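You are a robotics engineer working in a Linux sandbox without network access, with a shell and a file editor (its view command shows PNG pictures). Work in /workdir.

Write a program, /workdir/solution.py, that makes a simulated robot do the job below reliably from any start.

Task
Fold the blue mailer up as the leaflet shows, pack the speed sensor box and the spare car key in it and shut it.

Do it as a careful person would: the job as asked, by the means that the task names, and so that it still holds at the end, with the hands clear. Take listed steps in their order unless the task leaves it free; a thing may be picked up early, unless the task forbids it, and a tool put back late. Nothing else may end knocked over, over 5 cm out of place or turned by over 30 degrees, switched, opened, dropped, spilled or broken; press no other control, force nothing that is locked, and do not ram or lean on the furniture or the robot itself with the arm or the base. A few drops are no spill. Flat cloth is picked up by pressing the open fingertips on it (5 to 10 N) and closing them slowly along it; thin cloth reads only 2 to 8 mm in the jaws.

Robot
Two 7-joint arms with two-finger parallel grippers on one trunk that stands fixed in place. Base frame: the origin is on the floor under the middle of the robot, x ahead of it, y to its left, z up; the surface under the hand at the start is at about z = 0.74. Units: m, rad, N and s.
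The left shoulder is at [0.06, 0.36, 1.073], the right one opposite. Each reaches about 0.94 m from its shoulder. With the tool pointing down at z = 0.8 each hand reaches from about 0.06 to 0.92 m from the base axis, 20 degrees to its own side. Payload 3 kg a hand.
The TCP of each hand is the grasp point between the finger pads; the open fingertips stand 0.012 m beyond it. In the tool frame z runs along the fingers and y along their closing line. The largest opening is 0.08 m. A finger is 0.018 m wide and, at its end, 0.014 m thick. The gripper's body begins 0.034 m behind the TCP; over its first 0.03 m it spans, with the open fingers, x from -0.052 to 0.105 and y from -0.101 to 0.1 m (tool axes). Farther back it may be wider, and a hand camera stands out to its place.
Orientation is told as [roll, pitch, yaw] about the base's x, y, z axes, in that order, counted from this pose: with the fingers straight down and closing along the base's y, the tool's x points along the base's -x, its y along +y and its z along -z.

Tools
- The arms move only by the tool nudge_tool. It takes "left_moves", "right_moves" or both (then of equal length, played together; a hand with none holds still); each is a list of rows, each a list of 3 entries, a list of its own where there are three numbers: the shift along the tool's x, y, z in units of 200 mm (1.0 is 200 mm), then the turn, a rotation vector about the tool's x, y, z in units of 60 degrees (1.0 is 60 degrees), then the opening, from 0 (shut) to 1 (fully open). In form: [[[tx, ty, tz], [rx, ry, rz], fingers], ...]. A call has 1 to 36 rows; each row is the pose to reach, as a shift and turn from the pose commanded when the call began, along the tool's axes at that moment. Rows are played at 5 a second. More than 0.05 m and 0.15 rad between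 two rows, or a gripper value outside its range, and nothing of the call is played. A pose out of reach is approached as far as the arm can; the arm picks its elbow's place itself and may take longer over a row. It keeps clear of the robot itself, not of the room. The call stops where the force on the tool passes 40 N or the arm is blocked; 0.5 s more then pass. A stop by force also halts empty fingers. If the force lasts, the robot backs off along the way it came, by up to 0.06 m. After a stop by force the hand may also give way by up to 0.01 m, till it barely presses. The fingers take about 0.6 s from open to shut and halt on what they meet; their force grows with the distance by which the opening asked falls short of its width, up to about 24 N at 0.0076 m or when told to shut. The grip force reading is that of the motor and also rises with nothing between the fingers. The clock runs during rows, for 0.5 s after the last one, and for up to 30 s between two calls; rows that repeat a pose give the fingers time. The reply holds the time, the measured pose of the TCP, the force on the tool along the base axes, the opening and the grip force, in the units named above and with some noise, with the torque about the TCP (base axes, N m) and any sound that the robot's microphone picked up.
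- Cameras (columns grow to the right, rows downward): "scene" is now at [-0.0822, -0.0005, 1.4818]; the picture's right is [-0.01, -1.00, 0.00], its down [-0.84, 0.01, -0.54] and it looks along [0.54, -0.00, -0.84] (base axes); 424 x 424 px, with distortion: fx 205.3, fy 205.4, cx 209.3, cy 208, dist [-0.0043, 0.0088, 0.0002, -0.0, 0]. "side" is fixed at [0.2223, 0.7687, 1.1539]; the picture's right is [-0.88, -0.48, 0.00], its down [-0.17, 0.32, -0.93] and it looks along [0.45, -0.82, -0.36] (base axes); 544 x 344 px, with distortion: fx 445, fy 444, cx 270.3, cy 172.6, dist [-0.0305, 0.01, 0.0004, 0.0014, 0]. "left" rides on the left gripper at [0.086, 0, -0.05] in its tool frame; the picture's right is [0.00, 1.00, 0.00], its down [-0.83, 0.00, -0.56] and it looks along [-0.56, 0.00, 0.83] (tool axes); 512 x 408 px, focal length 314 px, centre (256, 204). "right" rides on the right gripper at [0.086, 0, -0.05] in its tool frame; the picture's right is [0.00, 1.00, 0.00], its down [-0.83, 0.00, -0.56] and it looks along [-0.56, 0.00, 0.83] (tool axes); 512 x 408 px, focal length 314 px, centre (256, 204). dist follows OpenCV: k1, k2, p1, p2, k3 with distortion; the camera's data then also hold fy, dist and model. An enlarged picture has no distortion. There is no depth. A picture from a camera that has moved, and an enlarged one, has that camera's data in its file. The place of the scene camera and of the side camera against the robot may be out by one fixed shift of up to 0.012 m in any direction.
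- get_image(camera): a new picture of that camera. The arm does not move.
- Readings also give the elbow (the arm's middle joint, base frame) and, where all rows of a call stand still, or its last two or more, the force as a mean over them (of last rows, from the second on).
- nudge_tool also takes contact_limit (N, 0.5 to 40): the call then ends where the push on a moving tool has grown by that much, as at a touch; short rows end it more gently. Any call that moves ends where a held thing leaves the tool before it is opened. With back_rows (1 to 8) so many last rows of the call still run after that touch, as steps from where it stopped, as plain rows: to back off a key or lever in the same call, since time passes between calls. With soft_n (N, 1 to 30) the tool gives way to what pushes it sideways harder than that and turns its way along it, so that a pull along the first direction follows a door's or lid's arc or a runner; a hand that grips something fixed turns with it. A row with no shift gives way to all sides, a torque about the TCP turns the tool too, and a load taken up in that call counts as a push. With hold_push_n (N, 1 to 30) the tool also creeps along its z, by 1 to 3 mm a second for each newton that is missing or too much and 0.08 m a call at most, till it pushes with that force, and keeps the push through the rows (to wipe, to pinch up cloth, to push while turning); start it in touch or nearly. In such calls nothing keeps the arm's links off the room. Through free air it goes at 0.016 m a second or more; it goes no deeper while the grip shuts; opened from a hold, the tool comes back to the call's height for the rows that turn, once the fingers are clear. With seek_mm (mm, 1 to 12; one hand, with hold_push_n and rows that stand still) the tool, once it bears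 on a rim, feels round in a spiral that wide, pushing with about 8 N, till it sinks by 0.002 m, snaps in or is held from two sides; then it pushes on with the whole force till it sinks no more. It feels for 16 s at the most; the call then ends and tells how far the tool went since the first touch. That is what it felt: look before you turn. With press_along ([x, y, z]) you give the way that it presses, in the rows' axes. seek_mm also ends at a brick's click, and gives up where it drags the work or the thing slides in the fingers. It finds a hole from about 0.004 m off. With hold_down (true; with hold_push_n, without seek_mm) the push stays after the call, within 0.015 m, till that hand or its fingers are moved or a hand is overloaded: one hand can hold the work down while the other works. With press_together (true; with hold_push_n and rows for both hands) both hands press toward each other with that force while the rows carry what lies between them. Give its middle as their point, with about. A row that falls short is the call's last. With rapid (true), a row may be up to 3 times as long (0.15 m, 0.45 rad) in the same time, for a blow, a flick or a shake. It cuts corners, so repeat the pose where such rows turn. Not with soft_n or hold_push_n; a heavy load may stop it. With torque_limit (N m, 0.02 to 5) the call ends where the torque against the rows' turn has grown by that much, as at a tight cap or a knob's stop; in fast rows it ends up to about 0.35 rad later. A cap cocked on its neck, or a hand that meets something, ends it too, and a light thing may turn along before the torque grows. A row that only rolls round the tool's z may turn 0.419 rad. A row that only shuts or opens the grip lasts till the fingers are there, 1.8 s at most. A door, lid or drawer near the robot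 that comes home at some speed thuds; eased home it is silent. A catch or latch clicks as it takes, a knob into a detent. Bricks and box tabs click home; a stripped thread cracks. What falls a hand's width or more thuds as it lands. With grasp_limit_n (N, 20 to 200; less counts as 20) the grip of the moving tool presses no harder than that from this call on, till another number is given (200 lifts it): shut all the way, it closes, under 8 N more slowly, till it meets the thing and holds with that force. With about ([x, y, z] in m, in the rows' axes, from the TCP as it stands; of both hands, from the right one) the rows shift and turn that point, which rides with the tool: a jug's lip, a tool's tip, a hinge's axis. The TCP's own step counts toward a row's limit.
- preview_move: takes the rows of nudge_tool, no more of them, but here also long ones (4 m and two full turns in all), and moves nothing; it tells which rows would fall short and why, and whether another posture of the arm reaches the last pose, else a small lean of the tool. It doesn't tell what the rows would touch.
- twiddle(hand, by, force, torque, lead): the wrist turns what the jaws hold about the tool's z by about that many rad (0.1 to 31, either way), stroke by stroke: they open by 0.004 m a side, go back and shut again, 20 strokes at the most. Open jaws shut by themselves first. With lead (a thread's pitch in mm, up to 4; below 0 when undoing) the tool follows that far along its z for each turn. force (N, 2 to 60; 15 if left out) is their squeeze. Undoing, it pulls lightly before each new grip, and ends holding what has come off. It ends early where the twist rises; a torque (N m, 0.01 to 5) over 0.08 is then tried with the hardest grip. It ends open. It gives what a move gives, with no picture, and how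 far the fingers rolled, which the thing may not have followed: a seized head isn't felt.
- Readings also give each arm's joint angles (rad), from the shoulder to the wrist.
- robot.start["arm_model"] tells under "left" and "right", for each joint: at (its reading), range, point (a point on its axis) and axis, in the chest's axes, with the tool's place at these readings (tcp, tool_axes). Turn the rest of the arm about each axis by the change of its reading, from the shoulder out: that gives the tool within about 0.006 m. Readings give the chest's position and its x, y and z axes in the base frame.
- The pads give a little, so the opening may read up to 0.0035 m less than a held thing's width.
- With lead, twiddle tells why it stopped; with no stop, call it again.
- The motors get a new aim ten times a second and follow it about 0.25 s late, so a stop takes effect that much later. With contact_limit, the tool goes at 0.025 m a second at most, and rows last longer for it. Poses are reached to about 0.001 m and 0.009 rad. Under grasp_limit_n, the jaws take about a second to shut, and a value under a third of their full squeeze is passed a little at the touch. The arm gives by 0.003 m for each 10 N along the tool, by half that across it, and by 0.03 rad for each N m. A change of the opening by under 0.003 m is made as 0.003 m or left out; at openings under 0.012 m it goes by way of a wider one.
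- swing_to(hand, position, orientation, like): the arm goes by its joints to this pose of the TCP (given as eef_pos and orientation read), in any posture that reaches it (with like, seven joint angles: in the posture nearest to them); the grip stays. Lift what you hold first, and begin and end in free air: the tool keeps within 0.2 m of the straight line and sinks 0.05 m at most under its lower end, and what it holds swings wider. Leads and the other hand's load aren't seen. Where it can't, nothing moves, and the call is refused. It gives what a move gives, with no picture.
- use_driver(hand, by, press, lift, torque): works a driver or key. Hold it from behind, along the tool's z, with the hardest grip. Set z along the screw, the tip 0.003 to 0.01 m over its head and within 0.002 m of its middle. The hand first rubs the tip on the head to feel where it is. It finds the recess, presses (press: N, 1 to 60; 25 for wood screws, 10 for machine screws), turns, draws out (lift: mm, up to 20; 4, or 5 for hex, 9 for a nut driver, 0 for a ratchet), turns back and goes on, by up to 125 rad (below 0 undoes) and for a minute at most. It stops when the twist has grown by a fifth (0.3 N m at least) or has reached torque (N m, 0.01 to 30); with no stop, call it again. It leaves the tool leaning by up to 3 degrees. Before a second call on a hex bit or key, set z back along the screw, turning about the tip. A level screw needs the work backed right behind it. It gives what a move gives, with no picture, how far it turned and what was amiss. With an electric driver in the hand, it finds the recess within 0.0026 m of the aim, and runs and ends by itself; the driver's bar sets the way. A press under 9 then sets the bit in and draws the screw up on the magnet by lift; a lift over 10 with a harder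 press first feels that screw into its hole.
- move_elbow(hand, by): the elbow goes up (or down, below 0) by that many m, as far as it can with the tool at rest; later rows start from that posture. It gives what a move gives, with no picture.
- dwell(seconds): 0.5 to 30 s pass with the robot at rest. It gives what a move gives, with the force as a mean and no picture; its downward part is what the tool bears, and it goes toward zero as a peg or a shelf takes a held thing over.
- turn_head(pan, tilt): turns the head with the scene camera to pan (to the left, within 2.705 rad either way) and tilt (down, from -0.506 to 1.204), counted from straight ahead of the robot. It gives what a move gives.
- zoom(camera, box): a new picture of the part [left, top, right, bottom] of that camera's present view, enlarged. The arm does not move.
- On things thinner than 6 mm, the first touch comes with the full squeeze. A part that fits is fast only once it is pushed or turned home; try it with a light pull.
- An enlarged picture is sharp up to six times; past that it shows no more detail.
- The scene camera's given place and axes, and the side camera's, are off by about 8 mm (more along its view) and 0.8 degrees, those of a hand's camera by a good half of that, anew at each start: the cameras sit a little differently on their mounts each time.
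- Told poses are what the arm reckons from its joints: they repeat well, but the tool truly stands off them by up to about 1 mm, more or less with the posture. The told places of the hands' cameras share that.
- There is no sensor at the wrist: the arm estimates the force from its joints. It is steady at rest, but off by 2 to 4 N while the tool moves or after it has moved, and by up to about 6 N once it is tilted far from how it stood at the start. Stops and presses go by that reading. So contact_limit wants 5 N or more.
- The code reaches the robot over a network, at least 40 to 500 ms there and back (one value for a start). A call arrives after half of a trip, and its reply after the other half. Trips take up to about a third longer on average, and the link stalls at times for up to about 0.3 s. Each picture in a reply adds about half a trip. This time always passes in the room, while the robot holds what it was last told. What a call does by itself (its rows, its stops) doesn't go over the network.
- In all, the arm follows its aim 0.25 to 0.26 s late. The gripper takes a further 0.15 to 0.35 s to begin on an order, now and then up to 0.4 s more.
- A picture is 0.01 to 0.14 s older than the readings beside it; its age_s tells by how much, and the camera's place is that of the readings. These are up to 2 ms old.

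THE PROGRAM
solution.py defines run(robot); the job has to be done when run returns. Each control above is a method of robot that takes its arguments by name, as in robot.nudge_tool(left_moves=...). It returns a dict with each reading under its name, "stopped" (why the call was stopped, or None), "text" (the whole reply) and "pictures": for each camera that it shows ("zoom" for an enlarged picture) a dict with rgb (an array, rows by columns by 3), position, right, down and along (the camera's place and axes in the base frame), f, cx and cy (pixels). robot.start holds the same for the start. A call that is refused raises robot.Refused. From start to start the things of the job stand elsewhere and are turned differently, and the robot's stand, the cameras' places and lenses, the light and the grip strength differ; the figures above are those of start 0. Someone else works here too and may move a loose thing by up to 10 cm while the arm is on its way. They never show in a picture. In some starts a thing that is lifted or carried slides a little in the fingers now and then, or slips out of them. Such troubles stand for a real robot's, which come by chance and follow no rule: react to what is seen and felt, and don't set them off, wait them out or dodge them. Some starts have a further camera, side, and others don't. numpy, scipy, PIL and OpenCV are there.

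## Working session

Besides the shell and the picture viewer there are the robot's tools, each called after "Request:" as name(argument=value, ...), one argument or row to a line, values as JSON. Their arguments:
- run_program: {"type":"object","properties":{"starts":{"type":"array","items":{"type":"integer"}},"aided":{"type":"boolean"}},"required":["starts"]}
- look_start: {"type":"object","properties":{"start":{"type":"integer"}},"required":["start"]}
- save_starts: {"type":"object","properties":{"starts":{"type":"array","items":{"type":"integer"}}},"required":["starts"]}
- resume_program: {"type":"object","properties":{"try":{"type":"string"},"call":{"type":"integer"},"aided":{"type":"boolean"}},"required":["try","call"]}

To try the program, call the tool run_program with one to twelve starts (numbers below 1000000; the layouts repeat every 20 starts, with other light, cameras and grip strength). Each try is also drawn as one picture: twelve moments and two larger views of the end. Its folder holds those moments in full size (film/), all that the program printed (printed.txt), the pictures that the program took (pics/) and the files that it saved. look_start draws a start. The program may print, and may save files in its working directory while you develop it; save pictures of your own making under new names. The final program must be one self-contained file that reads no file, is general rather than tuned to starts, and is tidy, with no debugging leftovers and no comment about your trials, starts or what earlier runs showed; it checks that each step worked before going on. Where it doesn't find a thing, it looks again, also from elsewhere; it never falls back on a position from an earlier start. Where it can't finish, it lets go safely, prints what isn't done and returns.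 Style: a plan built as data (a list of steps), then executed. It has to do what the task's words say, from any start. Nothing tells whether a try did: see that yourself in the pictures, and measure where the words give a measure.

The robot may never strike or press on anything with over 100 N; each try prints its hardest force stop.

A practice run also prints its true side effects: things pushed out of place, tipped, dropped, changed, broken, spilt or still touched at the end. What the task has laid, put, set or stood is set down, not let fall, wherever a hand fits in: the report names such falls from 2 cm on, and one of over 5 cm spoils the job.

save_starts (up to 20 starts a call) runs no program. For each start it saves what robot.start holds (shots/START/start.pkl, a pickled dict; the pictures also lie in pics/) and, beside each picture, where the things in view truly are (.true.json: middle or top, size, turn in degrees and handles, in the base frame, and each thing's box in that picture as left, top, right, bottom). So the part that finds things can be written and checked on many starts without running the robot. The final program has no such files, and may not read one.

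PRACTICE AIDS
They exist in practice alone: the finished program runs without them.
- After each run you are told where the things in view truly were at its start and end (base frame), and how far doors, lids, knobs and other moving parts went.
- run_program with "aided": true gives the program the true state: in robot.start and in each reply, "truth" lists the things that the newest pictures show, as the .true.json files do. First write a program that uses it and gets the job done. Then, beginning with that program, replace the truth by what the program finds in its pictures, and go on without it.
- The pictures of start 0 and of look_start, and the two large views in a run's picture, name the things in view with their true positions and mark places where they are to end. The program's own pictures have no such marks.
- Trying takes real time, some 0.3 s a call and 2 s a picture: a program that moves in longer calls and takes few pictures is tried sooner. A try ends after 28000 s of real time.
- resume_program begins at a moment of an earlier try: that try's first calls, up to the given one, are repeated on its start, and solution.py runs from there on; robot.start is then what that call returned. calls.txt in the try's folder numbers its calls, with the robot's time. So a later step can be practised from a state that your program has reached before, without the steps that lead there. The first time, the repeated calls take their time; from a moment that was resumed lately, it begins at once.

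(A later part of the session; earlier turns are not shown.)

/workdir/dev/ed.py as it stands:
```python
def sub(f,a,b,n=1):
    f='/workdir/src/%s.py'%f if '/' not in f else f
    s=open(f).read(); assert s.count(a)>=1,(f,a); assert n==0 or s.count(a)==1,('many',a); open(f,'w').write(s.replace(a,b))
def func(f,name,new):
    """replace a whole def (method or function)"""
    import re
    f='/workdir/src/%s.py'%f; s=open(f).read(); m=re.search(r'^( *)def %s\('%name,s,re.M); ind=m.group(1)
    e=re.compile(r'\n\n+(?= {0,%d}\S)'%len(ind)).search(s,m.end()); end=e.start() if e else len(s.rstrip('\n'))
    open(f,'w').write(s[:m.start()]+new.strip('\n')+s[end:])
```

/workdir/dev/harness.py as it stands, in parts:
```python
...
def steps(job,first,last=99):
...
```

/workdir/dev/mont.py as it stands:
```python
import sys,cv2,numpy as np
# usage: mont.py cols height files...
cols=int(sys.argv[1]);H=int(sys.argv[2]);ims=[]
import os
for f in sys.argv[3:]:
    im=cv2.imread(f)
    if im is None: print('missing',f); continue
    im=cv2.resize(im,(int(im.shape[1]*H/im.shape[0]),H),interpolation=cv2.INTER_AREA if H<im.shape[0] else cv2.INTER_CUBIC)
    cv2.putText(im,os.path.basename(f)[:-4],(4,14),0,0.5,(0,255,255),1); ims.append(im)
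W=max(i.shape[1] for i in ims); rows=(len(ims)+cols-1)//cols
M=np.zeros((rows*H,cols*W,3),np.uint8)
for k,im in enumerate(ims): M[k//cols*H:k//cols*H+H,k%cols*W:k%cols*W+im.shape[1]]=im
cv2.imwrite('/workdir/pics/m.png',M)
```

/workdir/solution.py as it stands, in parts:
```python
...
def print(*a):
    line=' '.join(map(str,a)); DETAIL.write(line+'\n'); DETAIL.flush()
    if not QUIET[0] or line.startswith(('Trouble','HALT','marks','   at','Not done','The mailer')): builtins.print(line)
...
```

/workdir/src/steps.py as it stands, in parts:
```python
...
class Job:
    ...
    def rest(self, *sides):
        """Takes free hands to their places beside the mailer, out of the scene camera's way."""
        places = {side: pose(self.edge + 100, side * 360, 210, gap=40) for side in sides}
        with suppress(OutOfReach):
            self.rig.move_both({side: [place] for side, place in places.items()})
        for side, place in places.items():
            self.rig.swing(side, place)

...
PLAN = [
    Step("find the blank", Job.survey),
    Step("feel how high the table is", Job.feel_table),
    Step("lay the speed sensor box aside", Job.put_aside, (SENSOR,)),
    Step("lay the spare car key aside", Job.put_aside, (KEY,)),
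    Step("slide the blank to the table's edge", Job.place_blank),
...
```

Request:
run_program(
  starts=[105,116,117,118],
  aided=true,
)

```text
start 105: the program ran to its end; ended at 1281 s after 707 calls; force stops 0; side effects: speed sensor box was let fall 3 cm into its place; picture: runs/086_start105/film.png
truly, at the start (base frame, m): blue mailer middle [0.57, -0.122, 0.741], turned -150.0 degrees; speed sensor box middle [0.569, 0.211, 0.75], turned -163.0 degrees; blue mailer inside top [0.572, -0.126, 0.743], turned -150.0 degrees; spare car key middle [0.549, -0.449, 0.748], turned 28.0 degrees; blue mailer left front ear middle [0.623, 0.001, 0.741], turned to -0.0 degrees (shut 90.0, open 0.0); blue mailer front wall middle [0.529, -0.051, 0.741], turned to 0.0 degrees (shut 90.0, open 0.0); blue mailer right back ear middle [0.517, -0.245, 0.741], turned to 0.0 degrees (shut 90.0, open 0.0); blue mailer right lid wing middle [0.565, -0.312, 0.741], turned to 0.0 degrees (shut 90.0, open 0.0); blue mailer right inner wall middle [0.409, -0.215, 0.741], turned to -0.0 degrees (shut 90.0, open 0.0); blue mailer left outer wall middle [0.673, -0.063, 0.741], turned to -0.0 degrees (shut 90.0, open 0.0); blue mailer right wall top middle [0.437, -0.198, 0.741], turned to -0.0 degrees (shut 90.0, open 0.0); blue mailer left wall top middle [0.702, -0.046, 0.741], turned to -0.0 degrees (shut 90.0, open 0.0); blue mailer right outer wall middle [0.467, -0.181, 0.741], turned to -0.0 degrees (shut 90.0, open 0.0); blue mailer left inner wall middle [0.731, -0.03, 0.741], turned to -0.0 degrees (shut 90.0, open 0.0); blue mailer right front ear middle [0.437, -0.106, 0.741], turned to -0.0 degrees (shut 90.0, open 0.0); blue mailer back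 wall middle [0.611, -0.193, 0.741], turned to -0.0 degrees (shut 90.0, open 0.0)
truly, at the end (base frame, m): blue mailer middle [0.599, -0.003, 0.741], turned -89.0 degrees; speed sensor box middle [0.627, -0.011, 0.753], turned -90.0 degrees; blue mailer right wall top middle [0.6, -0.088, 0.803], turned to 80.9 degrees (shut 90.0, open 0.0); blue mailer left wall top middle [0.598, 0.083, 0.803], turned to 82.9 degrees (shut 90.0, open 0.0); blue mailer right outer wall middle [0.6, -0.091, 0.772], turned to 89.6 degrees (shut 90.0, open 0.0); blue mailer left outer wall middle [0.598, 0.086, 0.772], turned to 89.6 degrees (shut 90.0, open 0.0); blue mailer right inner wall middle [0.6, -0.084, 0.774], turned to 98.4 degrees (shut 90.0, open 0.0); blue mailer right lid wing middle [0.601, -0.078, 0.778], turned to 94.1 degrees (shut 90.0, open 0.0); blue mailer left inner wall middle [0.598, 0.079, 0.774], turned to 96.3 degrees (shut 90.0, open 0.0); blue mailer left lid wing middle [0.6, 0.073, 0.778], turned to 92.4 degrees (shut 90.0, open 0.0); blue mailer lid middle [0.599, -0.003, 0.8], turned to 91.5 degrees (shut 90.0, open 0.0); blue mailer front wall middle [0.547, -0.003, 0.772], turned to 89.3 degrees (shut 90.0, open 0.0); blue mailer tuck flap middle [0.55, -0.003, 0.771], turned to 88.1 degrees (shut 90.0, open 0.0); blue mailer back wall middle [0.65, -0.002, 0.772], turned to 91.2 degrees (shut 90.0, open 0.0)
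truly, parts that move: blue mailer left front ear turns from 90 (shut) to 0 (open) degrees: -0 at the start, -1.1 to 162.9 on the way, 89.4 at the end; blue mailer front wall turns from 90 (shut) to 0 (open) degrees: 0 at the start, -2.4 to 134.8 on the way, 89.3 at the end; blue mailer right back ear turns from 90 (shut) to 0 (open) degrees: 0 at the start, -35.8 to 148.6 on the way, 89.5 at the end; blue mailer right lid wing turns from 90 (shut) to 0 (open) degrees: 0 at the start, -1.4 to 160.8 on the way, 94.1 at the end; blue mailer right inner wall turns from 90 (shut) to 0 (open) degrees: -0 at the start, -0 to 107.8 on the way, 98.4 at the end; blue mailer left outer wall turns from 90 (shut) to 0 (open) degrees: -0 at the start, -0 to 90.3 on the way, 89.6 at the end; blue mailer right wall top turns from 90 (shut) to 0 (open) degrees: -0 at the start, -0.3 to 98.2 on the way, 80.9 at the end; blue mailer left wall top turns from 90 (shut) to 0 (open) degrees: -0 at the start, -0 to 98.9 on the way, 82.9 at the end
Trouble at 'slide the blank to the table's edge': injected in slide_toward row 14/52
Trouble at 'raise the back wall': injected in raise_back row 9/11
Trouble at 'fold up the front wall': injected in fold_front row 5/15
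Trouble at 'fold up the back wall': injected in fold_back row 45/55
Trouble at 'draw the mailer onto the table': injected in hold_front row 9/9
Trouble at 'fold in the left ears': injected in fold_ears row 1/13
Trouble at 'fold in the right ears': injected in fold_ears row 4/29
Trouble at 'stand the back wall upright': injected in stand_back row 12/32
Trouble at 'fold over and lock the left wall': injected in raise_side row 4/21
Trouble at 'pack the speed sensor box': injected in pack_sensor row 17/30
Trouble at 'settle it at the back wall': injected in settle_sensor row 4/34
Trouble at 'pack the spare car key': injected in pack_key row 13/13
Trouble at 'pack the spare car key': stopped in row 5 (left hand): the force on the tool changed by as much as was asked; the commanded pose now lies on the row's line, as far along as the tool got
Trouble at 'fold in the lid's left wing': injected in hold_front row 4/5
Trouble at 'fold in the lid's right wing': injected in fold_wing row 11/31
Trouble at 'fold the tuck flap': injected in fold_flap row 4/24
Trouble at 'shut the lid and tuck the flap in': injected in let_go row 4/10
marks 0:0 1:22 2:33 3:56 4:73 5:108 6:145 7:173 8:208 9:234 10:256 11:290 12:315 13:332 14:384 15:447 16:489 17:583 18:613 19:648 20:674 end:707

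start 116: the program ran to its end; ended at 327 s after 195 calls; force stops 0; side effects: none; picture: runs/086_start116/film.png
truly, at the start (base frame, m): blue mailer middle [0.715, 0.102, 0.741], turned 37.0 degrees; speed sensor box middle [0.834, 0.367, 0.75], turned -4.0 degrees; blue mailer inside top [0.713, 0.105, 0.743], turned 37.0 degrees; spare car key middle [0.659, -0.177, 0.748], turned 143.0 degrees; blue mailer left front ear middle [0.678, -0.027, 0.741], turned to -0.0 degrees (shut 90.0, open 0.0); blue mailer left inner wall middle [0.567, -0.01, 0.741], turned to -0.0 degrees (shut 90.0, open 0.0); blue mailer left wall top middle [0.593, 0.01, 0.741], turned to -0.0 degrees (shut 90.0, open 0.0); blue mailer left outer wall middle [0.62, 0.03, 0.741], turned to -0.0 degrees (shut 90.0, open 0.0); blue mailer front wall middle [0.765, 0.037, 0.741], turned to 0.0 degrees (shut 90.0, open 0.0); blue mailer left back ear middle [0.581, 0.101, 0.741], turned to 0.0 degrees (shut 90.0, open 0.0)
truly, at the end (base frame, m): blue mailer middle [0.557, -0.011, 0.75], turned -90.0 degrees; speed sensor box middle [0.724, 0.439, 0.75], turned 0.0 degrees; blue mailer inside top [0.561, -0.011, 0.751], turned -90.0 degrees; spare car key middle [0.605, -0.44, 0.748], turned -90.0 degrees; blue mailer right inner wall middle [0.556, -0.197, 0.75], turned to -0.0 degrees (shut 90.0, open 0.0); blue mailer left inner wall middle [0.558, 0.175, 0.751], turned to 0.9 degrees (shut 90.0, open 0.0); blue mailer right wall top middle [0.556, -0.164, 0.75], turned to 0.1 degrees (shut 90.0, open 0.0); blue mailer left wall top middle [0.557, 0.142, 0.75], turned to 0.8 degrees (shut 90.0, open 0.0); blue mailer right outer wall middle [0.557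, -0.13, 0.75], turned to 0.0 degrees (shut 90.0, open 0.0); blue mailer right back ear middle [0.636, -0.119, 0.743], turned to 1.0 degrees (shut 90.0, open 0.0); blue mailer left outer wall middle [0.557, 0.108, 0.75], turned to 0.0 degrees (shut 90.0, open 0.0); blue mailer right front ear middle [0.477, -0.118, 0.762], turned to -0.4 degrees (shut 90.0, open 0.0); blue mailer left back ear middle [0.637, 0.096, 0.742], turned to 0.9 degrees (shut 90.0, open 0.0); blue mailer right lid wing middle [0.718, -0.111, 0.743], turned to 1.3 degrees (shut 90.0, open 0.0); blue mailer left front ear middle [0.478, 0.097, 0.762], turned to 0.4 degrees (shut 90.0, open 0.0); blue mailer left lid wing middle [0.719, 0.088, 0.742], turned to 0.0 degrees (shut 90.0, open 0.0)
truly, parts that move: blue mailer left front ear turns from 90 (shut) to 0 (open) degrees: -0 at the start, -1.1 to 1.2 on the way, 0.4 at the end; blue mailer left inner wall turns from 90 (shut) to 0 (open) degrees: -0 at the start, -0 to 1.9 on the way, 0.9 at the end; blue mailer left wall top turns from 90 (shut) to 0 (open) degrees: -0 at the start, -0 to 2.3 on the way, 0.8 at the end; blue mailer left outer wall turns from 90 (shut) to 0 (open) degrees: -0 at the start, -0.5 to 5.1 on the way, 0 at the end; blue mailer front wall turns from 90 (shut) to 0 (open) degrees: 0 at the start, -2.2 to 0.4 on the way, -1.5 at the end; blue mailer left back ear turns from 90 (shut) to 0 (open) degrees: 0 at the start, 0 to 1.1 on the way, 0.9 at the end; blue mailer left lid wing turns from 90 (shut) to 0 (open) degrees: 0 at the start, 0 to 0 on the way, 0 at the end; blue mailer lid turns from 90 (shut) to 0 (open) degrees: -0 at the start, -1.9 to 11.4 on the way, -1.6 at the end
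Trouble at 'slide the blank to the table's edge': injected in slide_toward row 20/45
Trouble at 'raise the back wall': injected in raise_back row 6/34
Trouble at 'raise the back wall': the mailer does not look as it should
Trouble at 'raise the back wall': the mailer does not look as it should
Trouble at 'raise the back wall': the mailer does not look as it should
HALT Trouble('gave up')
   at [('run', 1480), ('test', 1555), ('steps', 1471)]
marks 0:0 1:22 2:33 3:50 4:67 5:110 end:195

start 117: the program ran to its end; ended at 1104 s after 654 calls; force stops 0; side effects: speed sensor box was let fall 3 cm into its place; picture: runs/086_start117/film.png
truly, at the start (base frame, m): blue mailer middle [0.588, 0.063, 0.741], turned -89.0 degrees; speed sensor box middle [0.503, 0.408, 0.75], turned 7.0 degrees; blue mailer inside top [0.592, 0.063, 0.743], turned -89.0 degrees; spare car key middle [0.597, -0.227, 0.748], turned -106.0 degrees; blue mailer right inner wall middle [0.59, -0.123, 0.741], turned to -0.0 degrees (shut 90.0, open 0.0); blue mailer right wall top middle [0.589, -0.09, 0.741], turned to -0.0 degrees (shut 90.0, open 0.0); blue mailer right outer wall middle [0.589, -0.056, 0.741], turned to -0.0 degrees (shut 90.0, open 0.0); blue mailer right front ear middle [0.508, -0.046, 0.741], turned to -0.0 degrees (shut 90.0, open 0.0); blue mailer right back ear middle [0.669, -0.044, 0.741], turned to 0.0 degrees (shut 90.0, open 0.0); blue mailer left inner wall middle [0.585, 0.248, 0.741], turned to -0.0 degrees (shut 90.0, open 0.0); blue mailer left wall top middle [0.586, 0.215, 0.741], turned to -0.0 degrees (shut 90.0, open 0.0); blue mailer left outer wall middle [0.586, 0.182, 0.741], turned to -0.0 degrees (shut 90.0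, open 0.0); blue mailer left front ear middle [0.506, 0.169, 0.741], turned to -0.0 degrees (shut 90.0, open 0.0); blue mailer right lid wing middle [0.751, -0.035, 0.741], turned to 0.0 degrees (shut 90.0, open 0.0); blue mailer front wall middle [0.506, 0.062, 0.741], turned to 0.0 degrees (shut 90.0, open 0.0); blue mailer back wall middle [0.67, 0.064, 0.741], turned to -0.0 degrees (shut 90.0, open 0.0)
truly, at the end (base frame, m): blue mailer middle [0.594, 0.004, 0.741], turned -86.0 degrees; speed sensor box middle [0.621, -0.003, 0.753], turned -87.0 degrees; blue mailer inside top [0.598, 0.004, 0.743], turned -86.0 degrees; spare car key middle [0.566, 0.003, 0.751], turned -87.0 degrees; blue mailer left wall top middle [0.588, 0.089, 0.803], turned to 83.9 degrees (shut 90.0, open 0.0); blue mailer right wall top middle [0.601, -0.081, 0.803], turned to 81.6 degrees (shut 90.0, open 0.0); blue mailer left outer wall middle [0.588, 0.092, 0.772], turned to 89.6 degrees (shut 90.0, open 0.0); blue mailer left inner wall middle [0.588, 0.085, 0.774], turned to 95.4 degrees (shut 90.0, open 0.0); blue mailer right front ear middle [0.572, -0.083, 0.771], turned to 89.5 degrees (shut 90.0, open 0.0); blue mailer left lid wing middle [0.59, 0.08, 0.778], turned to 90.5 degrees (shut 90.0, open 0.0); blue mailer right outer wall middle [0.601, -0.084, 0.772], turned to 89.6 degrees (shut 90.0, open 0.0); blue mailer right inner wall middle [0.601, -0.077, 0.774], turned to 97.7 degrees (shut 90.0, open 0.0); blue mailer right lid wing middle [0.602, -0.071, 0.778], turned to 95.1 degrees (shut 90.0, open 0.0); blue mailer right back ear middle [0.629, -0.079, 0.77], turned to 89.5 degrees (shut 90.0, open 0.0); blue mailer lid middle [0.595, 0.004, 0.8], turned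 to 91.5 degrees (shut 90.0, open 0.0); blue mailer front wall middle [0.543, 0.0, 0.772], turned to 89.2 degrees (shut 90.0, open 0.0)
truly, parts that move: blue mailer right inner wall turns from 90 (shut) to 0 (open) degrees: -0 at the start, -0 to 108.2 on the way, 97.7 at the end; blue mailer right wall top turns from 90 (shut) to 0 (open) degrees: -0 at the start, -0.3 to 95.9 on the way, 81.6 at the end; blue mailer right outer wall turns from 90 (shut) to 0 (open) degrees: -0 at the start, -0.1 to 89.8 on the way, 89.6 at the end; blue mailer right front ear turns from 90 (shut) to 0 (open) degrees: -0 at the start, -0.3 to 161.7 on the way, 89.5 at the end; blue mailer right back ear turns from 90 (shut) to 0 (open) degrees: 0 at the start, -34.9 to 151.1 on the way, 89.5 at the end; blue mailer left inner wall turns from 90 (shut) to 0 (open) degrees: -0 at the start, -0 to 99.4 on the way, 95.4 at the end; blue mailer left wall top turns from 90 (shut) to 0 (open) degrees: -0 at the start, -0.1 to 98.3 on the way, 83.9 at the end; blue mailer left outer wall turns from 90 (shut) to 0 (open) degrees: -0 at the start, -0 to 90.2 on the way, 89.6 at the end
Trouble at 'slide the blank to the table's edge': injected in slide_toward row 28/35
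Trouble at 'raise the back wall': injected in raise_back row 6/13
Trouble at 'fold up the front wall': injected in lean_on row 20/22
Trouble at 'fold up the back wall': injected in lean_on row 9/22
Trouble at 'draw the mailer onto the table': injected in hold_front row 6/17
Trouble at 'fold in the left ears': injected in fold_ears row 2/49
Trouble at 'fold in the right ears': injected in fold_ears row 7/29
Trouble at 'stand the back wall upright': injected in stand_back row 22/32
Trouble at 'fold over and lock the right wall': injected in hold_front row 4/5
Trouble at 'fold over and lock the left wall': injected in let_go row 8/14
Trouble at 'pack the speed sensor box': injected in let_go row 6/14
Trouble at 'settle it at the back wall': injected in settle_sensor row 27/34
Trouble at 'pack the spare car key': injected in pick row 3/3
Trouble at 'fold in the lid's left wing': injected in fold_wing row 6/12
Trouble at 'fold in the lid's right wing': injected in fold_wing row 7/12
Trouble at 'fold the tuck flap': injected in fold_flap row 3/24
Trouble at 'shut the lid and tuck the flap in': injected in shut row 4/41
marks 0:0 1:22 2:33 3:50 4:67 5:96 6:144 7:186 8:219 9:244 10:276 11:314 12:331 13:370 14:408 15:451 16:493 17:538 18:562 19:585 20:614 end:654

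start 118: the program ran to its end; ended at 1154 s after 672 calls; force stops 0; side effects: none; picture: runs/086_start118/film.png
truly, at the start (base frame, m): blue mailer middle [0.56, -0.096, 0.741], turned -95.0 degrees; speed sensor box middle [0.507, 0.266, 0.75], turned 135.0 degrees; blue mailer inside top [0.564, -0.096, 0.743], turned -95.0 degrees; spare car key middle [0.65, -0.37, 0.748], turned -165.0 degrees; blue mailer left inner wall middle [0.576, 0.089, 0.741], turned to -0.0 degrees (shut 90.0, open 0.0); blue mailer left wall top middle [0.574, 0.056, 0.741], turned to -0.0 degrees (shut 90.0, open 0.0); blue mailer left outer wall middle [0.571, 0.023, 0.741], turned to -0.0 degrees (shut 90.0, open 0.0); blue mailer right inner wall middle [0.544, -0.281, 0.741], turned to -0.0 degrees (shut 90.0, open 0.0); blue mailer left front ear middle [0.489, 0.018, 0.741], turned to -0.0 degrees (shut 90.0, open 0.0); blue mailer right wall top middle [0.547, -0.248, 0.741], turned to -0.0 degrees (shut 90.0, open 0.0); blue mailer right outer wall middle [0.55, -0.214, 0.741], turned to -0.0 degrees (shut 90.0, open 0.0); blue mailer right back ear middle [0.631, -0.21, 0.741], turned to 0.0 degrees (shut 90.0, open 0.0); blue mailer left back ear middle [0.65, 0.004, 0.741], turned to 0.0 degrees (shut 90.0, open 0.0); blue mailer right lid wing middle [0.714, -0.209, 0.741], turned to 0.0 degrees (shut 90.0, open 0.0); blue mailer right front ear middle [0.471, -0.196, 0.741], turned to -0.0 degrees (shut 90.0, open 0.0); blue mailer back wall middle [0.642, -0.103, 0.741], turned to -0.0 degrees (shut 90.0, open 0.0)
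truly, at the end (base frame, m): blue mailer middle [0.593, -0.012, 0.741], turned -93.0 degrees; speed sensor box middle [0.62, -0.025, 0.753], turned 87.0 degrees; blue mailer inside top [0.597, -0.012, 0.743], turned -93.0 degrees; spare car key middle [0.569, -0.01, 0.751], turned -93.0 degrees; blue mailer right wall top middle [0.588, -0.097, 0.803], turned to 86.6 degrees (shut 90.0, open 0.0); blue mailer right front ear middle [0.559, -0.095, 0.771], turned to 89.4 degrees (shut 90.0, open 0.0); blue mailer right outer wall middle [0.588, -0.1, 0.772], turned to 89.6 degrees (shut 90.0, open 0.0); blue mailer right inner wall middle [0.589, -0.093, 0.773], turned to 92.7 degrees (shut 90.0, open 0.0); blue mailer right lid wing middle [0.59, -0.087, 0.778], turned to 93.6 degrees (shut 90.0, open 0.0); blue mailer left wall top middle [0.598, 0.073, 0.803], turned to 87.3 degrees (shut 90.0, open 0.0); blue mailer right back ear middle [0.617, -0.098, 0.77], turned to 89.5 degrees (shut 90.0, open 0.0); blue mailer left front ear middle [0.569, 0.075, 0.771], turned to 89.4 degrees (shut 90.0, open 0.0); blue mailer left outer wall middle [0.598, 0.077, 0.772], turned to 89.5 degrees (shut 90.0, open 0.0); blue mailer left inner wall middle [0.598, 0.07, 0.773], turned to 92.0 degrees (shut 90.0, open 0.0); blue mailer left lid wing middle [0.599, 0.064, 0.778], turned to 92.8 degrees (shut 90.0, open 0.0); blue mailer lid middle [0.594, -0.012, 0.8], turned to 91.5 degrees (shut 90.0, open 0.0)
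truly, parts that move: blue mailer left inner wall turns from 90 (shut) to 0 (open) degrees: -0 at the start, -0 to 107.4 on the way, 92 at the end; blue mailer left wall top turns from 90 (shut) to 0 (open) degrees: -0 at the start, -0 to 98.3 on the way, 87.3 at the end; blue mailer left outer wall turns from 90 (shut) to 0 (open) degrees: -0 at the start, -0 to 90 on the way, 89.5 at the end; blue mailer right inner wall turns from 90 (shut) to 0 (open) degrees: -0 at the start, -0 to 107 on the way, 92.7 at the end; blue mailer left front ear turns from 90 (shut) to 0 (open) degrees: -0 at the start, -0 to 159.7 on the way, 89.4 at the end; blue mailer right wall top turns from 90 (shut) to 0 (open) degrees: -0 at the start, -0.3 to 98.2 on the way, 86.6 at the end; blue mailer right outer wall turns from 90 (shut) to 0 (open) degrees: -0 at the start, -0.1 to 90.2 on the way, 89.6 at the end; blue mailer right back ear turns from 90 (shut) to 0 (open) degrees: 0 at the start, -40.4 to 151.9 on the way, 89.5 at the end
Trouble at 'slide the blank to the table's edge': injected in slide_toward row 9/34
Trouble at 'raise the back wall': injected in raise_back row 6/11
Trouble at 'fold up the front wall': injected in fold_front row 7/10
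Trouble at 'fold up the back wall': injected in lean_on row 19/22
Trouble at 'draw the mailer onto the table': injected in hold_front row 5/17
Trouble at 'fold in the right ears': injected in fold_ears row 13/49
Trouble at 'fold over and lock the right wall': injected in lock_side row 4/8
Trouble at 'fold over and lock the left wall': injected in let_go row 4/14
Trouble at 'pack the speed sensor box': injected in let_go row 10/14
Trouble at 'settle it at the back wall': injected in stand_front row 4/4
Trouble at 'pack the spare car key': injected in pick row 2/3
Trouble at 'pack the spare car key': the spare car key slides in the fingers
Trouble at 'fold in the lid's left wing': injected in hold_front row 12/16
Trouble at 'fold in the lid's right wing': injected in hold_side row 7/7
Trouble at 'fold the tuck flap': injected in fold_flap row 20/24
Trouble at 'shut the lid and tuck the flap in': injected in shut row 16/41
marks 0:0 1:22 2:33 3:50 4:67 5:101 6:140 7:181 8:214 9:239 10:248 11:288 12:292 13:341 14:379 15:422 16:459 17:535 18:563 19:594 20:620 end:672
```

```bash
cd /workdir && sed -n '/== 4/,$p' runs/086_start116/detail.txt | cut -c1-200 | head -40; ls runs/086_start116; tail -30 runs/086_start116/calls.txt | cut -c1-120 | head -12; python3 dev/mont.py 2 420 runs/086_start116/halt_scene.png runs/086_start116/halt_side.png 2>&1 | tail -1
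```

```text
== 4 place_blank t217 n110  | 561 -11 0 | j1 -0.2 -0.1
   fit mis 0.000 err [ 0.8 -0.2  0.1] 
Trouble at 'raise the back wall': injected in raise_back row 6/34
   trouble t240 n122 back 32 lid 11 | 556 -11 0 | j1 -0.1 1.0 | lag [0. 0. 0.] F [ 2.  2. -1.] gap 80.0
   trouble t240 n122 back 32 lid 11 | 556 -11 0 | j1 -0.1 1.0 | lag [0.6 0.6 6.8] F [ 1. -2. 12.] gap 79.8
   fit mis 0.022 err [14.7 -0.1 -0. ] back -34
   fit mis 0.019 err [10.5  0.1 -0.3] 
   fit mis 0.022 err [14.5  0.1 -0.2] back -33
Trouble at 'raise the back wall': the mailer does not look as it should
   trouble t262 n140 back 10 | 557 -11 0 tilt9 | j1 -0.1 -0.1 | lag [ 0.1 -0.3 -0.4] F [ 0. -1.  0.] gap 40.0
   trouble t262 n140 back 10 | 557 -11 0 tilt9 | j1 -0.1 -0.1 | lag [-0.2  0.9  0. ] F [-0. -1. -0.] gap 39.9
   fit mis 0.023 err [14.8  0.1 -0.2] back -34
   fit mis 0.018 err [ 9.7  0.2 -0.5] 
   fit mis 0.022 err [14.6  0.2 -0.2] back -33
Trouble at 'raise the back wall': the mailer does not look as it should
   trouble t283 n158 back 10 | 557 -11 0 tilt9 | j1 -0.1 -0.1 | lag [-0.1 -0.   0.2] F [-0. -1.  0.] gap 40.0
   trouble t283 n158 back 10 | 557 -11 0 tilt9 | j1 -0.1 -0.1 | lag [ 0.4 -0.2  0. ] F [-1.  0. -0.] gap 39.9
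   fit mis 0.022 err [14.6  0.1 -0.2] back -33
   fit mis 0.020 err [10.5 -0.  -0.2] 
   fit mis 0.022 err [14.6  0.1 -0.2] back -33
Trouble at 'raise the back wall': the mailer does not look as it should
   trouble t304 n176 back 10 | 557 -11 0 tilt9 | j1 -0.1 -0.1 | lag [ 0.1 -0.2  0. ] F [-0.  1.  0.] gap 40.0
   trouble t304 n176 back 10 | 557 -11 0 tilt9 | j1 -0.1 -0.1 | lag [ 0.1 -0.2  0. ] F [ 1. -0.  1.] gap 39.9
== 5 raise_back t324 n190 back 10 | 557 -11 0 tilt9 | j1 -0.1 -0.1
HALT Trouble('gave up')
   at [('run', 1480), ('test', 1555), ('steps', 1471)]
halt t324 n191 back 10 | 557 -11 0 tilt9 | j1 -0.1 -0.1 | lag [ 0.1 -0.2  0.5] F [-0.  0.  0.] gap 40.0
halt t324 n191 back 10 | 557 -11 0 tilt9 | j1 -0.1 -0.1 | lag [ 0.2  0.  -0.1] F [1. 0. 1.] gap 39.9
marks 0:0 1:22 2:33 3:50 4:67 5:110 end:195
calls.txt
detail.txt
film
film.png
halt_scene.png
halt_side.png
log.pkl
pics
printed.txt
solution.py
state.pkl
w1_scene.png
w1_side.png
w2_scene.png
w2_side.png
w3_scene.png
w3_side.png
w4_scene.png
w4_side.png
w5_scene.png
w5_side.png
166 295.7 s nudge_tool
167 296.7 s swing_to
168 298.0 s nudge_tool
169 299.8 s nudge_tool
170 301.2 s nudge_tool
171 302.7 s nudge_tool
172 303.8 s swing_to
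173 304.1 s zoom
174 305.3 s zoom
175 306.6 s zoom
176 307.9 s get_image
177 308.4 s get_image
```

View /workdir/runs/086_start116/film.png

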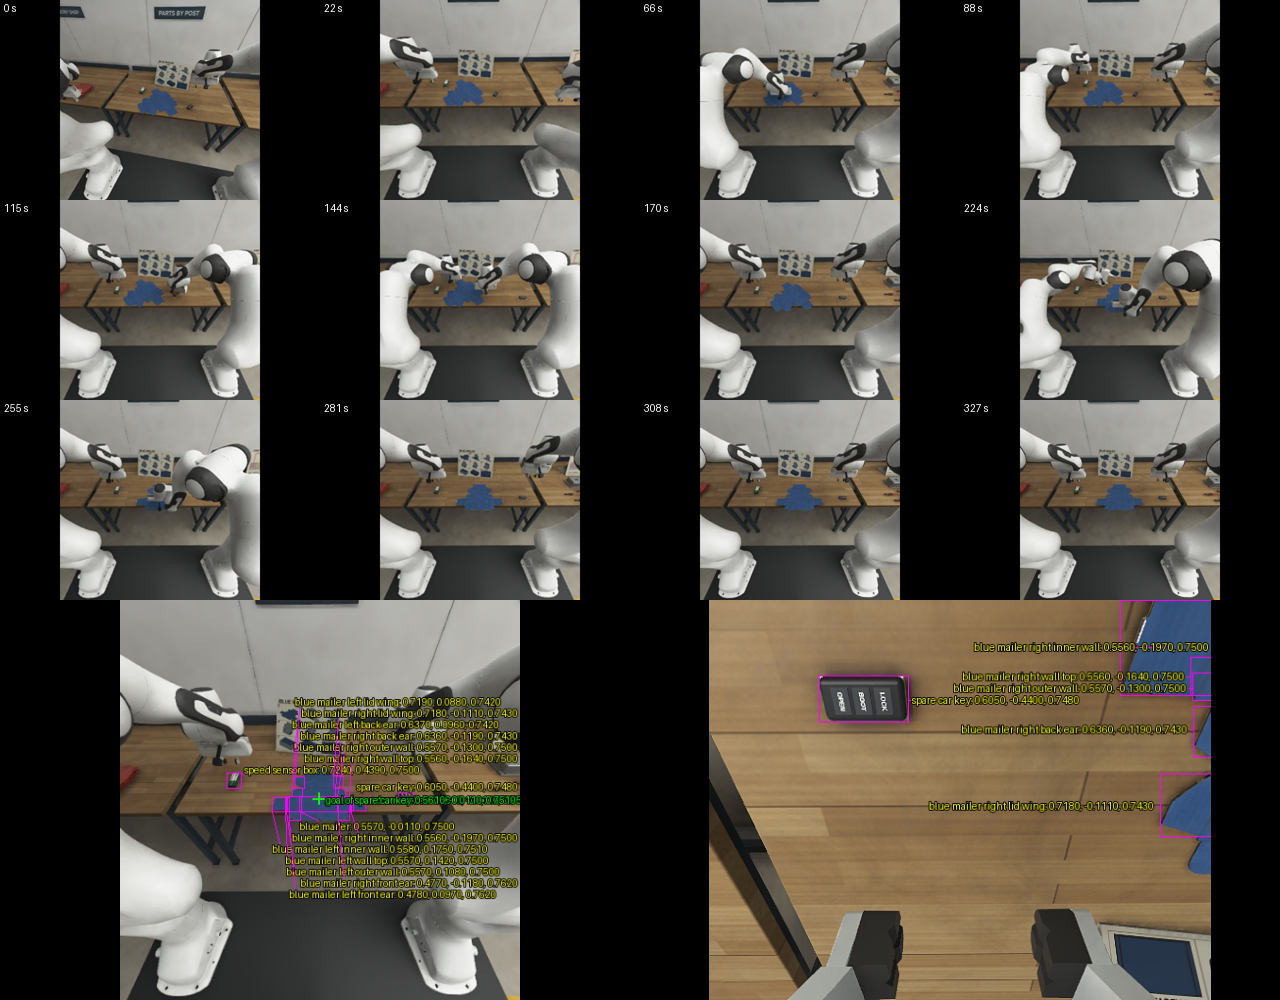

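```bash
cd /workdir && cat > dev/final.py <<'EOF'
"""builds the self-contained solution.py and lists unused names"""
import ast,re
s=''.join(open('/workdir/src/%s.py'%n).read() for n in('core','model','vision','steps'))
open('/workdir/solution.py','w').write(s)
t=ast.parse(s); names=set()
for n in ast.walk(t):
    if isinstance(n,(ast.FunctionDef,ast.ClassDef)): names.add(n.name)
    if isinstance(n,(ast.Import,ast.ImportFrom)): names|={a.asname or a.name for a in n.names}
    if isinstance(n,ast.Name) and isinstance(n.ctx,ast.Store): names.add(n.id)
    if isinstance(n,ast.Attribute) and isinstance(n.ctx,ast.Store): names.add(n.attr)
print('unused:',[n for n in names if len(re.findall(r'\b%s\b'%n,s))<2])
for f in ast.walk(t):
    if isinstance(f,ast.FunctionDef):
        loads={n.id for n in ast.walk(f) if isinstance(n,ast.Name) and isinstance(n.ctx,ast.Load)}
        st={n.id for n in ast.walk(f) if isinstance(n,ast.Name) and isinstance(n.ctx,ast.Store)}|{a.arg for a in f.args.args}
        u=st-loads-{'_','self'}
        if u: print(f.name,u)
print(len(s.splitlines()),'lines, longest',max(map(len,s.splitlines())), 'words:',re.findall(r'(?i)truth|debug|open\(|pickle|\btrial\b|\brun \d',s))
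EOF
python3 dev/final.py; head -5 solution.py
```

```text
unused: ['run']
by_its_end {'side'}
by_its_ends {'side'}
1383 lines, longest 140 words: ['trial', 'trial']
import re
from collections import namedtuple
from contextlib import suppress
from functools import lru_cache
```

```bash
cd /workdir && cat > /tmp/e.py <<'EOF'
exec(open('/workdir/dev/ed.py').read())
sub('core','''import re
from collections''','''"""Folds the blue mailer, packs the speed sensor box and the spare car key in it and shuts it.

PLAN, at the end of the file, lists the steps. Creases spring back, so each one is bent well past
its angle while the other hand holds the mailer, and the cameras measure where it comes to rest.
"""
import re
from collections''')
s=open('/workdir/src/vision.py').read().replace('trials','options').replace('trial','option'); open('/workdir/src/vision.py','w').write(s)
EOF
python3 /tmp/e.py; python3 dev/final.py; rm -rf keep/src_087; cp -r src keep/src_087
```

```text
unused: ['run']
by_its_end {'side'}
by_its_ends {'side'}
1388 lines, longest 140 words: []
```

Request:
run_program(
  starts=[200,201,202,203,204,205,206,207,208,209],
)

```text
start 200: the program ran to its end; ended at 779 s after 350 calls; force stops 1, the hardest at 40 N; side effects: none; picture: runs/087_start200/film.png
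truly, at the start (base frame, m): blue mailer middle [0.609, 0.064, 0.741], turned -63.0 degrees; speed sensor box middle [0.615, 0.286, 0.75], turned 163.0 degrees; blue mailer inside top [0.612, 0.065, 0.743], turned -63.0 degrees; spare car key middle [0.542, -0.191, 0.748], turned -29.0 degrees; blue mailer left inner wall middle [0.524, 0.229, 0.741], turned to -0.0 degrees (shut 90.0, open 0.0); blue mailer left wall top middle [0.539, 0.2, 0.741], turned to -0.0 degrees (shut 90.0, open 0.0); blue mailer left outer wall middle [0.555, 0.169, 0.741], turned to -0.0 degrees (shut 90.0, open 0.0); blue mailer left front ear middle [0.488, 0.122, 0.741], turned to -0.0 degrees (shut 90.0, open 0.0); blue mailer left back ear middle [0.632, 0.196, 0.741], turned to 0.0 degrees (shut 90.0, open 0.0); blue mailer right front ear middle [0.586, -0.069, 0.741], turned to -0.0 degrees (shut 90.0, open 0.0); blue mailer right wall top middle [0.679, -0.072, 0.741], turned to -0.0 degrees (shut 90.0, open 0.0); blue mailer right inner wall middle [0.694, -0.102, 0.741], turned to -0.0 degrees (shut 90.0, open 0.0); blue mailer left lid wing middle [0.708, 0.226, 0.741], turned to 0.0 degrees (shut 90.0, open 0.0); blue mailer front wall middle [0.536, 0.026, 0.741], turned to 0.0 degrees (shut 90.0, open 0.0); blue mailer right outer wall middle [0.663, -0.042, 0.741], turned to -0.0 degrees (shut 90.0, open 0.0); blue mailer back wall middle [0.682, 0.101, 0.741], turned to -0.0 degrees (shut 90.0, open 0.0)
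truly, at the end (base frame, m): blue mailer middle [0.593, -0.002, 0.741], turned -89.0 degrees; speed sensor box middle [0.622, -0.008, 0.753], turned 90.0 degrees; blue mailer inside top [0.597, -0.002, 0.743], turned -89.0 degrees; spare car key middle [0.566, 0.0, 0.751], turned 90.0 degrees; blue mailer right wall top middle [0.595, -0.087, 0.803], turned to 80.6 degrees (shut 90.0, open 0.0); blue mailer left wall top middle [0.592, 0.084, 0.803], turned to 83.8 degrees (shut 90.0, open 0.0); blue mailer right front ear middle [0.565, -0.087, 0.771], turned to 89.5 degrees (shut 90.0, open 0.0); blue mailer right outer wall middle [0.595, -0.09, 0.772], turned to 89.6 degrees (shut 90.0, open 0.0); blue mailer left front ear middle [0.563, 0.083, 0.771], turned to 89.4 degrees (shut 90.0, open 0.0); blue mailer left outer wall middle [0.592, 0.087, 0.772], turned to 89.6 degrees (shut 90.0, open 0.0); blue mailer right inner wall middle [0.595, -0.083, 0.774], turned to 98.6 degrees (shut 90.0, open 0.0); blue mailer right lid wing middle [0.596, -0.077, 0.778], turned to 94.3 degrees (shut 90.0, open 0.0); blue mailer left inner wall middle [0.592, 0.08, 0.774], turned to 95.4 degrees (shut 90.0, open 0.0); blue mailer left lid wing middle [0.594, 0.074, 0.778], turned to 92.6 degrees (shut 90.0, open 0.0); blue mailer right back ear middle [0.623, -0.086, 0.77], turned to 89.5 degrees (shut 90.0, open 0.0); blue mailer left back ear middle [0.62, 0.084, 0.77], turned to 89.5 degrees (shut 90.0, open 0.0)
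truly, parts that move: blue mailer left inner wall turns from 90 (shut) to 0 (open) degrees: -0 at the start, -0 to 105.1 on the way, 95.4 at the end; blue mailer left wall top turns from 90 (shut) to 0 (open) degrees: -0 at the start, -0 to 99.1 on the way, 83.8 at the end; blue mailer left outer wall turns from 90 (shut) to 0 (open) degrees: -0 at the start, -0 to 90.3 on the way, 89.6 at the end; blue mailer left front ear turns from 90 (shut) to 0 (open) degrees: -0 at the start, -0.3 to 159.1 on the way, 89.4 at the end; blue mailer left back ear turns from 90 (shut) to 0 (open) degrees: 0 at the start, -35.7 to 150.8 on the way, 89.5 at the end; blue mailer right front ear turns from 90 (shut) to 0 (open) degrees: -0 at the start, -0.3 to 162.6 on the way, 89.5 at the end; blue mailer right wall top turns from 90 (shut) to 0 (open) degrees: -0 at the start, -0.3 to 98.2 on the way, 80.6 at the end; blue mailer right inner wall turns from 90 (shut) to 0 (open) degrees: -0 at the start, -0 to 108.9 on the way, 98.6 at the end
Trouble at 'raise the back wall': stopped in row 17 (right hand): the force on the tool passed its limit at 40 N (the readings are from after the stop); the commanded pose is now the measured one
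The mailer is folded, packed and shut.

start 201: the program ran to its end; ended at 745 s after 332 calls; force stops 0; side effects: speed sensor box was let fall 3 cm into its place; picture: runs/087_start201/film.png
truly, at the start (base frame, m): blue mailer middle [0.597, 0.02, 0.741], turned 147.0 degrees; speed sensor box middle [0.568, 0.241, 0.75], turned -132.0 degrees; blue mailer inside top [0.595, 0.017, 0.743], turned 147.0 degrees; spare car key middle [0.726, -0.47, 0.748], turned 129.0 degrees; blue mailer right front ear middle [0.551, 0.146, 0.741], turned to -0.0 degrees (shut 90.0, open 0.0); blue mailer right inner wall middle [0.441, 0.122, 0.741], turned to -0.0 degrees (shut 90.0, open 0.0); blue mailer right wall top middle [0.469, 0.104, 0.741], turned to -0.0 degrees (shut 90.0, open 0.0); blue mailer right outer wall middle [0.497, 0.085, 0.741], turned to -0.0 degrees (shut 90.0, open 0.0); blue mailer left lid wing middle [0.591, -0.17, 0.741], turned to 0.0 degrees (shut 90.0, open 0.0); blue mailer tuck flap middle [0.466, -0.18, 0.741], turned to -0.0 degrees (shut 90.0, open 0.0); blue mailer lid middle [0.508, -0.116, 0.741], turned to -0.0 degrees (shut 90.0, open 0.0); blue mailer front wall middle [0.642, 0.089, 0.741], turned to 0.0 degrees (shut 90.0, open 0.0); blue mailer left back ear middle [0.643, -0.106, 0.741], turned to 0.0 degrees (shut 90.0, open 0.0); blue mailer back wall middle [0.552, -0.049, 0.741], turned to -0.0 degrees (shut 90.0, open 0.0); blue mailer right back ear middle [0.463, 0.012, 0.741], turned to 0.0 degrees (shut 90.0, open 0.0); blue mailer right lid wing middle [0.425, -0.062, 0.741], turned to -0.0 degrees (shut 90.0, open 0.0)
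truly, at the end (base frame, m): blue mailer middle [0.607, -0.001, 0.741], turned -93.0 degrees; speed sensor box middle [0.635, -0.018, 0.753], turned 87.0 degrees; blue mailer inside top [0.611, -0.002, 0.743], turned -93.0 degrees; spare car key middle [0.582, -0.001, 0.751], turned -93.0 degrees; blue mailer right wall top middle [0.603, -0.087, 0.803], turned to 81.0 degrees (shut 90.0, open 0.0); blue mailer left wall top middle [0.611, 0.084, 0.803], turned to 83.7 degrees (shut 90.0, open 0.0); blue mailer right outer wall middle [0.603, -0.09, 0.772], turned to 89.6 degrees (shut 90.0, open 0.0); blue mailer left front ear middle [0.582, 0.085, 0.771], turned to 89.4 degrees (shut 90.0, open 0.0); blue mailer left outer wall middle [0.612, 0.087, 0.772], turned to 89.6 degrees (shut 90.0, open 0.0); blue mailer right front ear middle [0.573, -0.085, 0.771], turned to 89.5 degrees (shut 90.0, open 0.0); blue mailer right inner wall middle [0.603, -0.083, 0.774], turned to 98.2 degrees (shut 90.0, open 0.0); blue mailer right back ear middle [0.631, -0.088, 0.77], turned to 89.5 degrees (shut 90.0, open 0.0); blue mailer left inner wall middle [0.611, 0.08, 0.774], turned to 95.6 degrees (shut 90.0, open 0.0); blue mailer right lid wing middle [0.605, -0.077, 0.778], turned to 94.4 degrees (shut 90.0, open 0.0); blue mailer left lid wing middle [0.612, 0.075, 0.778], turned to 91.5 degrees (shut 90.0, open 0.0); blue mailer left back ear middle [0.64, 0.082, 0.77], turned to 89.5 degrees (shut 90.0, open 0.0)
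truly, parts that move: blue mailer right front ear turns from 90 (shut) to 0 (open) degrees: -0 at the start, -1.6 to 162.1 on the way, 89.5 at the end; blue mailer right inner wall turns from 90 (shut) to 0 (open) degrees: -0 at the start, -0 to 107.2 on the way, 98.2 at the end; blue mailer right wall top turns from 90 (shut) to 0 (open) degrees: -0 at the start, -0.3 to 96 on the way, 81 at the end; blue mailer right outer wall turns from 90 (shut) to 0 (open) degrees: -0 at the start, -0 to 90.2 on the way, 89.6 at the end; blue mailer left lid wing turns from 90 (shut) to 0 (open) degrees: 0 at the start, -1 to 160 on the way, 91.5 at the end; blue mailer tuck flap turns from 90 (shut) to 0 (open) degrees: -0 at the start, -0 to 107.6 on the way, 88.1 at the end; blue mailer lid turns from 90 (shut) to 0 (open) degrees: -0 at the start, -4.4 to 91.5 on the way, 91.5 at the end; blue mailer front wall turns from 90 (shut) to 0 (open) degrees: 0 at the start, -2.5 to 135.2 on the way, 89.3 at the end
The mailer is folded, packed and shut.

start 202: the program ran to its end; ended at 932 s after 432 calls; force stops 0; side effects: speed sensor box was let fall 3 cm into its place; picture: runs/087_start202/film.png
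truly, at the start (base frame, m): blue mailer middle [0.603, -0.074, 0.741], turned 109.0 degrees; speed sensor box middle [0.507, 0.34, 0.75], turned 98.0 degrees; blue mailer inside top [0.599, -0.075, 0.743], turned 109.0 degrees; spare car key middle [0.63, -0.375, 0.748], turned -103.0 degrees; blue mailer left lid wing middle [0.481, -0.22, 0.741], turned to 0.0 degrees (shut 90.0, open 0.0); blue mailer left back ear middle [0.562, -0.201, 0.741], turned to 0.0 degrees (shut 90.0, open 0.0); blue mailer lid middle [0.449, -0.126, 0.741], turned to -0.0 degrees (shut 90.0, open 0.0); blue mailer left wall top middle [0.652, -0.219, 0.741], turned to -0.0 degrees (shut 90.0, open 0.0); blue mailer left outer wall middle [0.641, -0.186, 0.741], turned to -0.0 degrees (shut 90.0, open 0.0); blue mailer back wall middle [0.525, -0.1, 0.741], turned to -0.0 degrees (shut 90.0, open 0.0); blue mailer left inner wall middle [0.663, -0.25, 0.741], turned to -0.0 degrees (shut 90.0, open 0.0); blue mailer tuck flap middle [0.377, -0.151, 0.741], turned to -0.0 degrees (shut 90.0, open 0.0); blue mailer left front ear middle [0.714, -0.15, 0.741], turned to -0.0 degrees (shut 90.0, open 0.0); blue mailer right lid wing middle [0.417, -0.032, 0.741], turned to 0.0 degrees (shut 90.0, open 0.0); blue mailer right inner wall middle [0.543, 0.102, 0.741], turned to -0.0 degrees (shut 90.0, open 0.0); blue mailer right back ear middle [0.492, 0.002, 0.741], turned to 0.0 degrees (shut 90.0, open 0.0)
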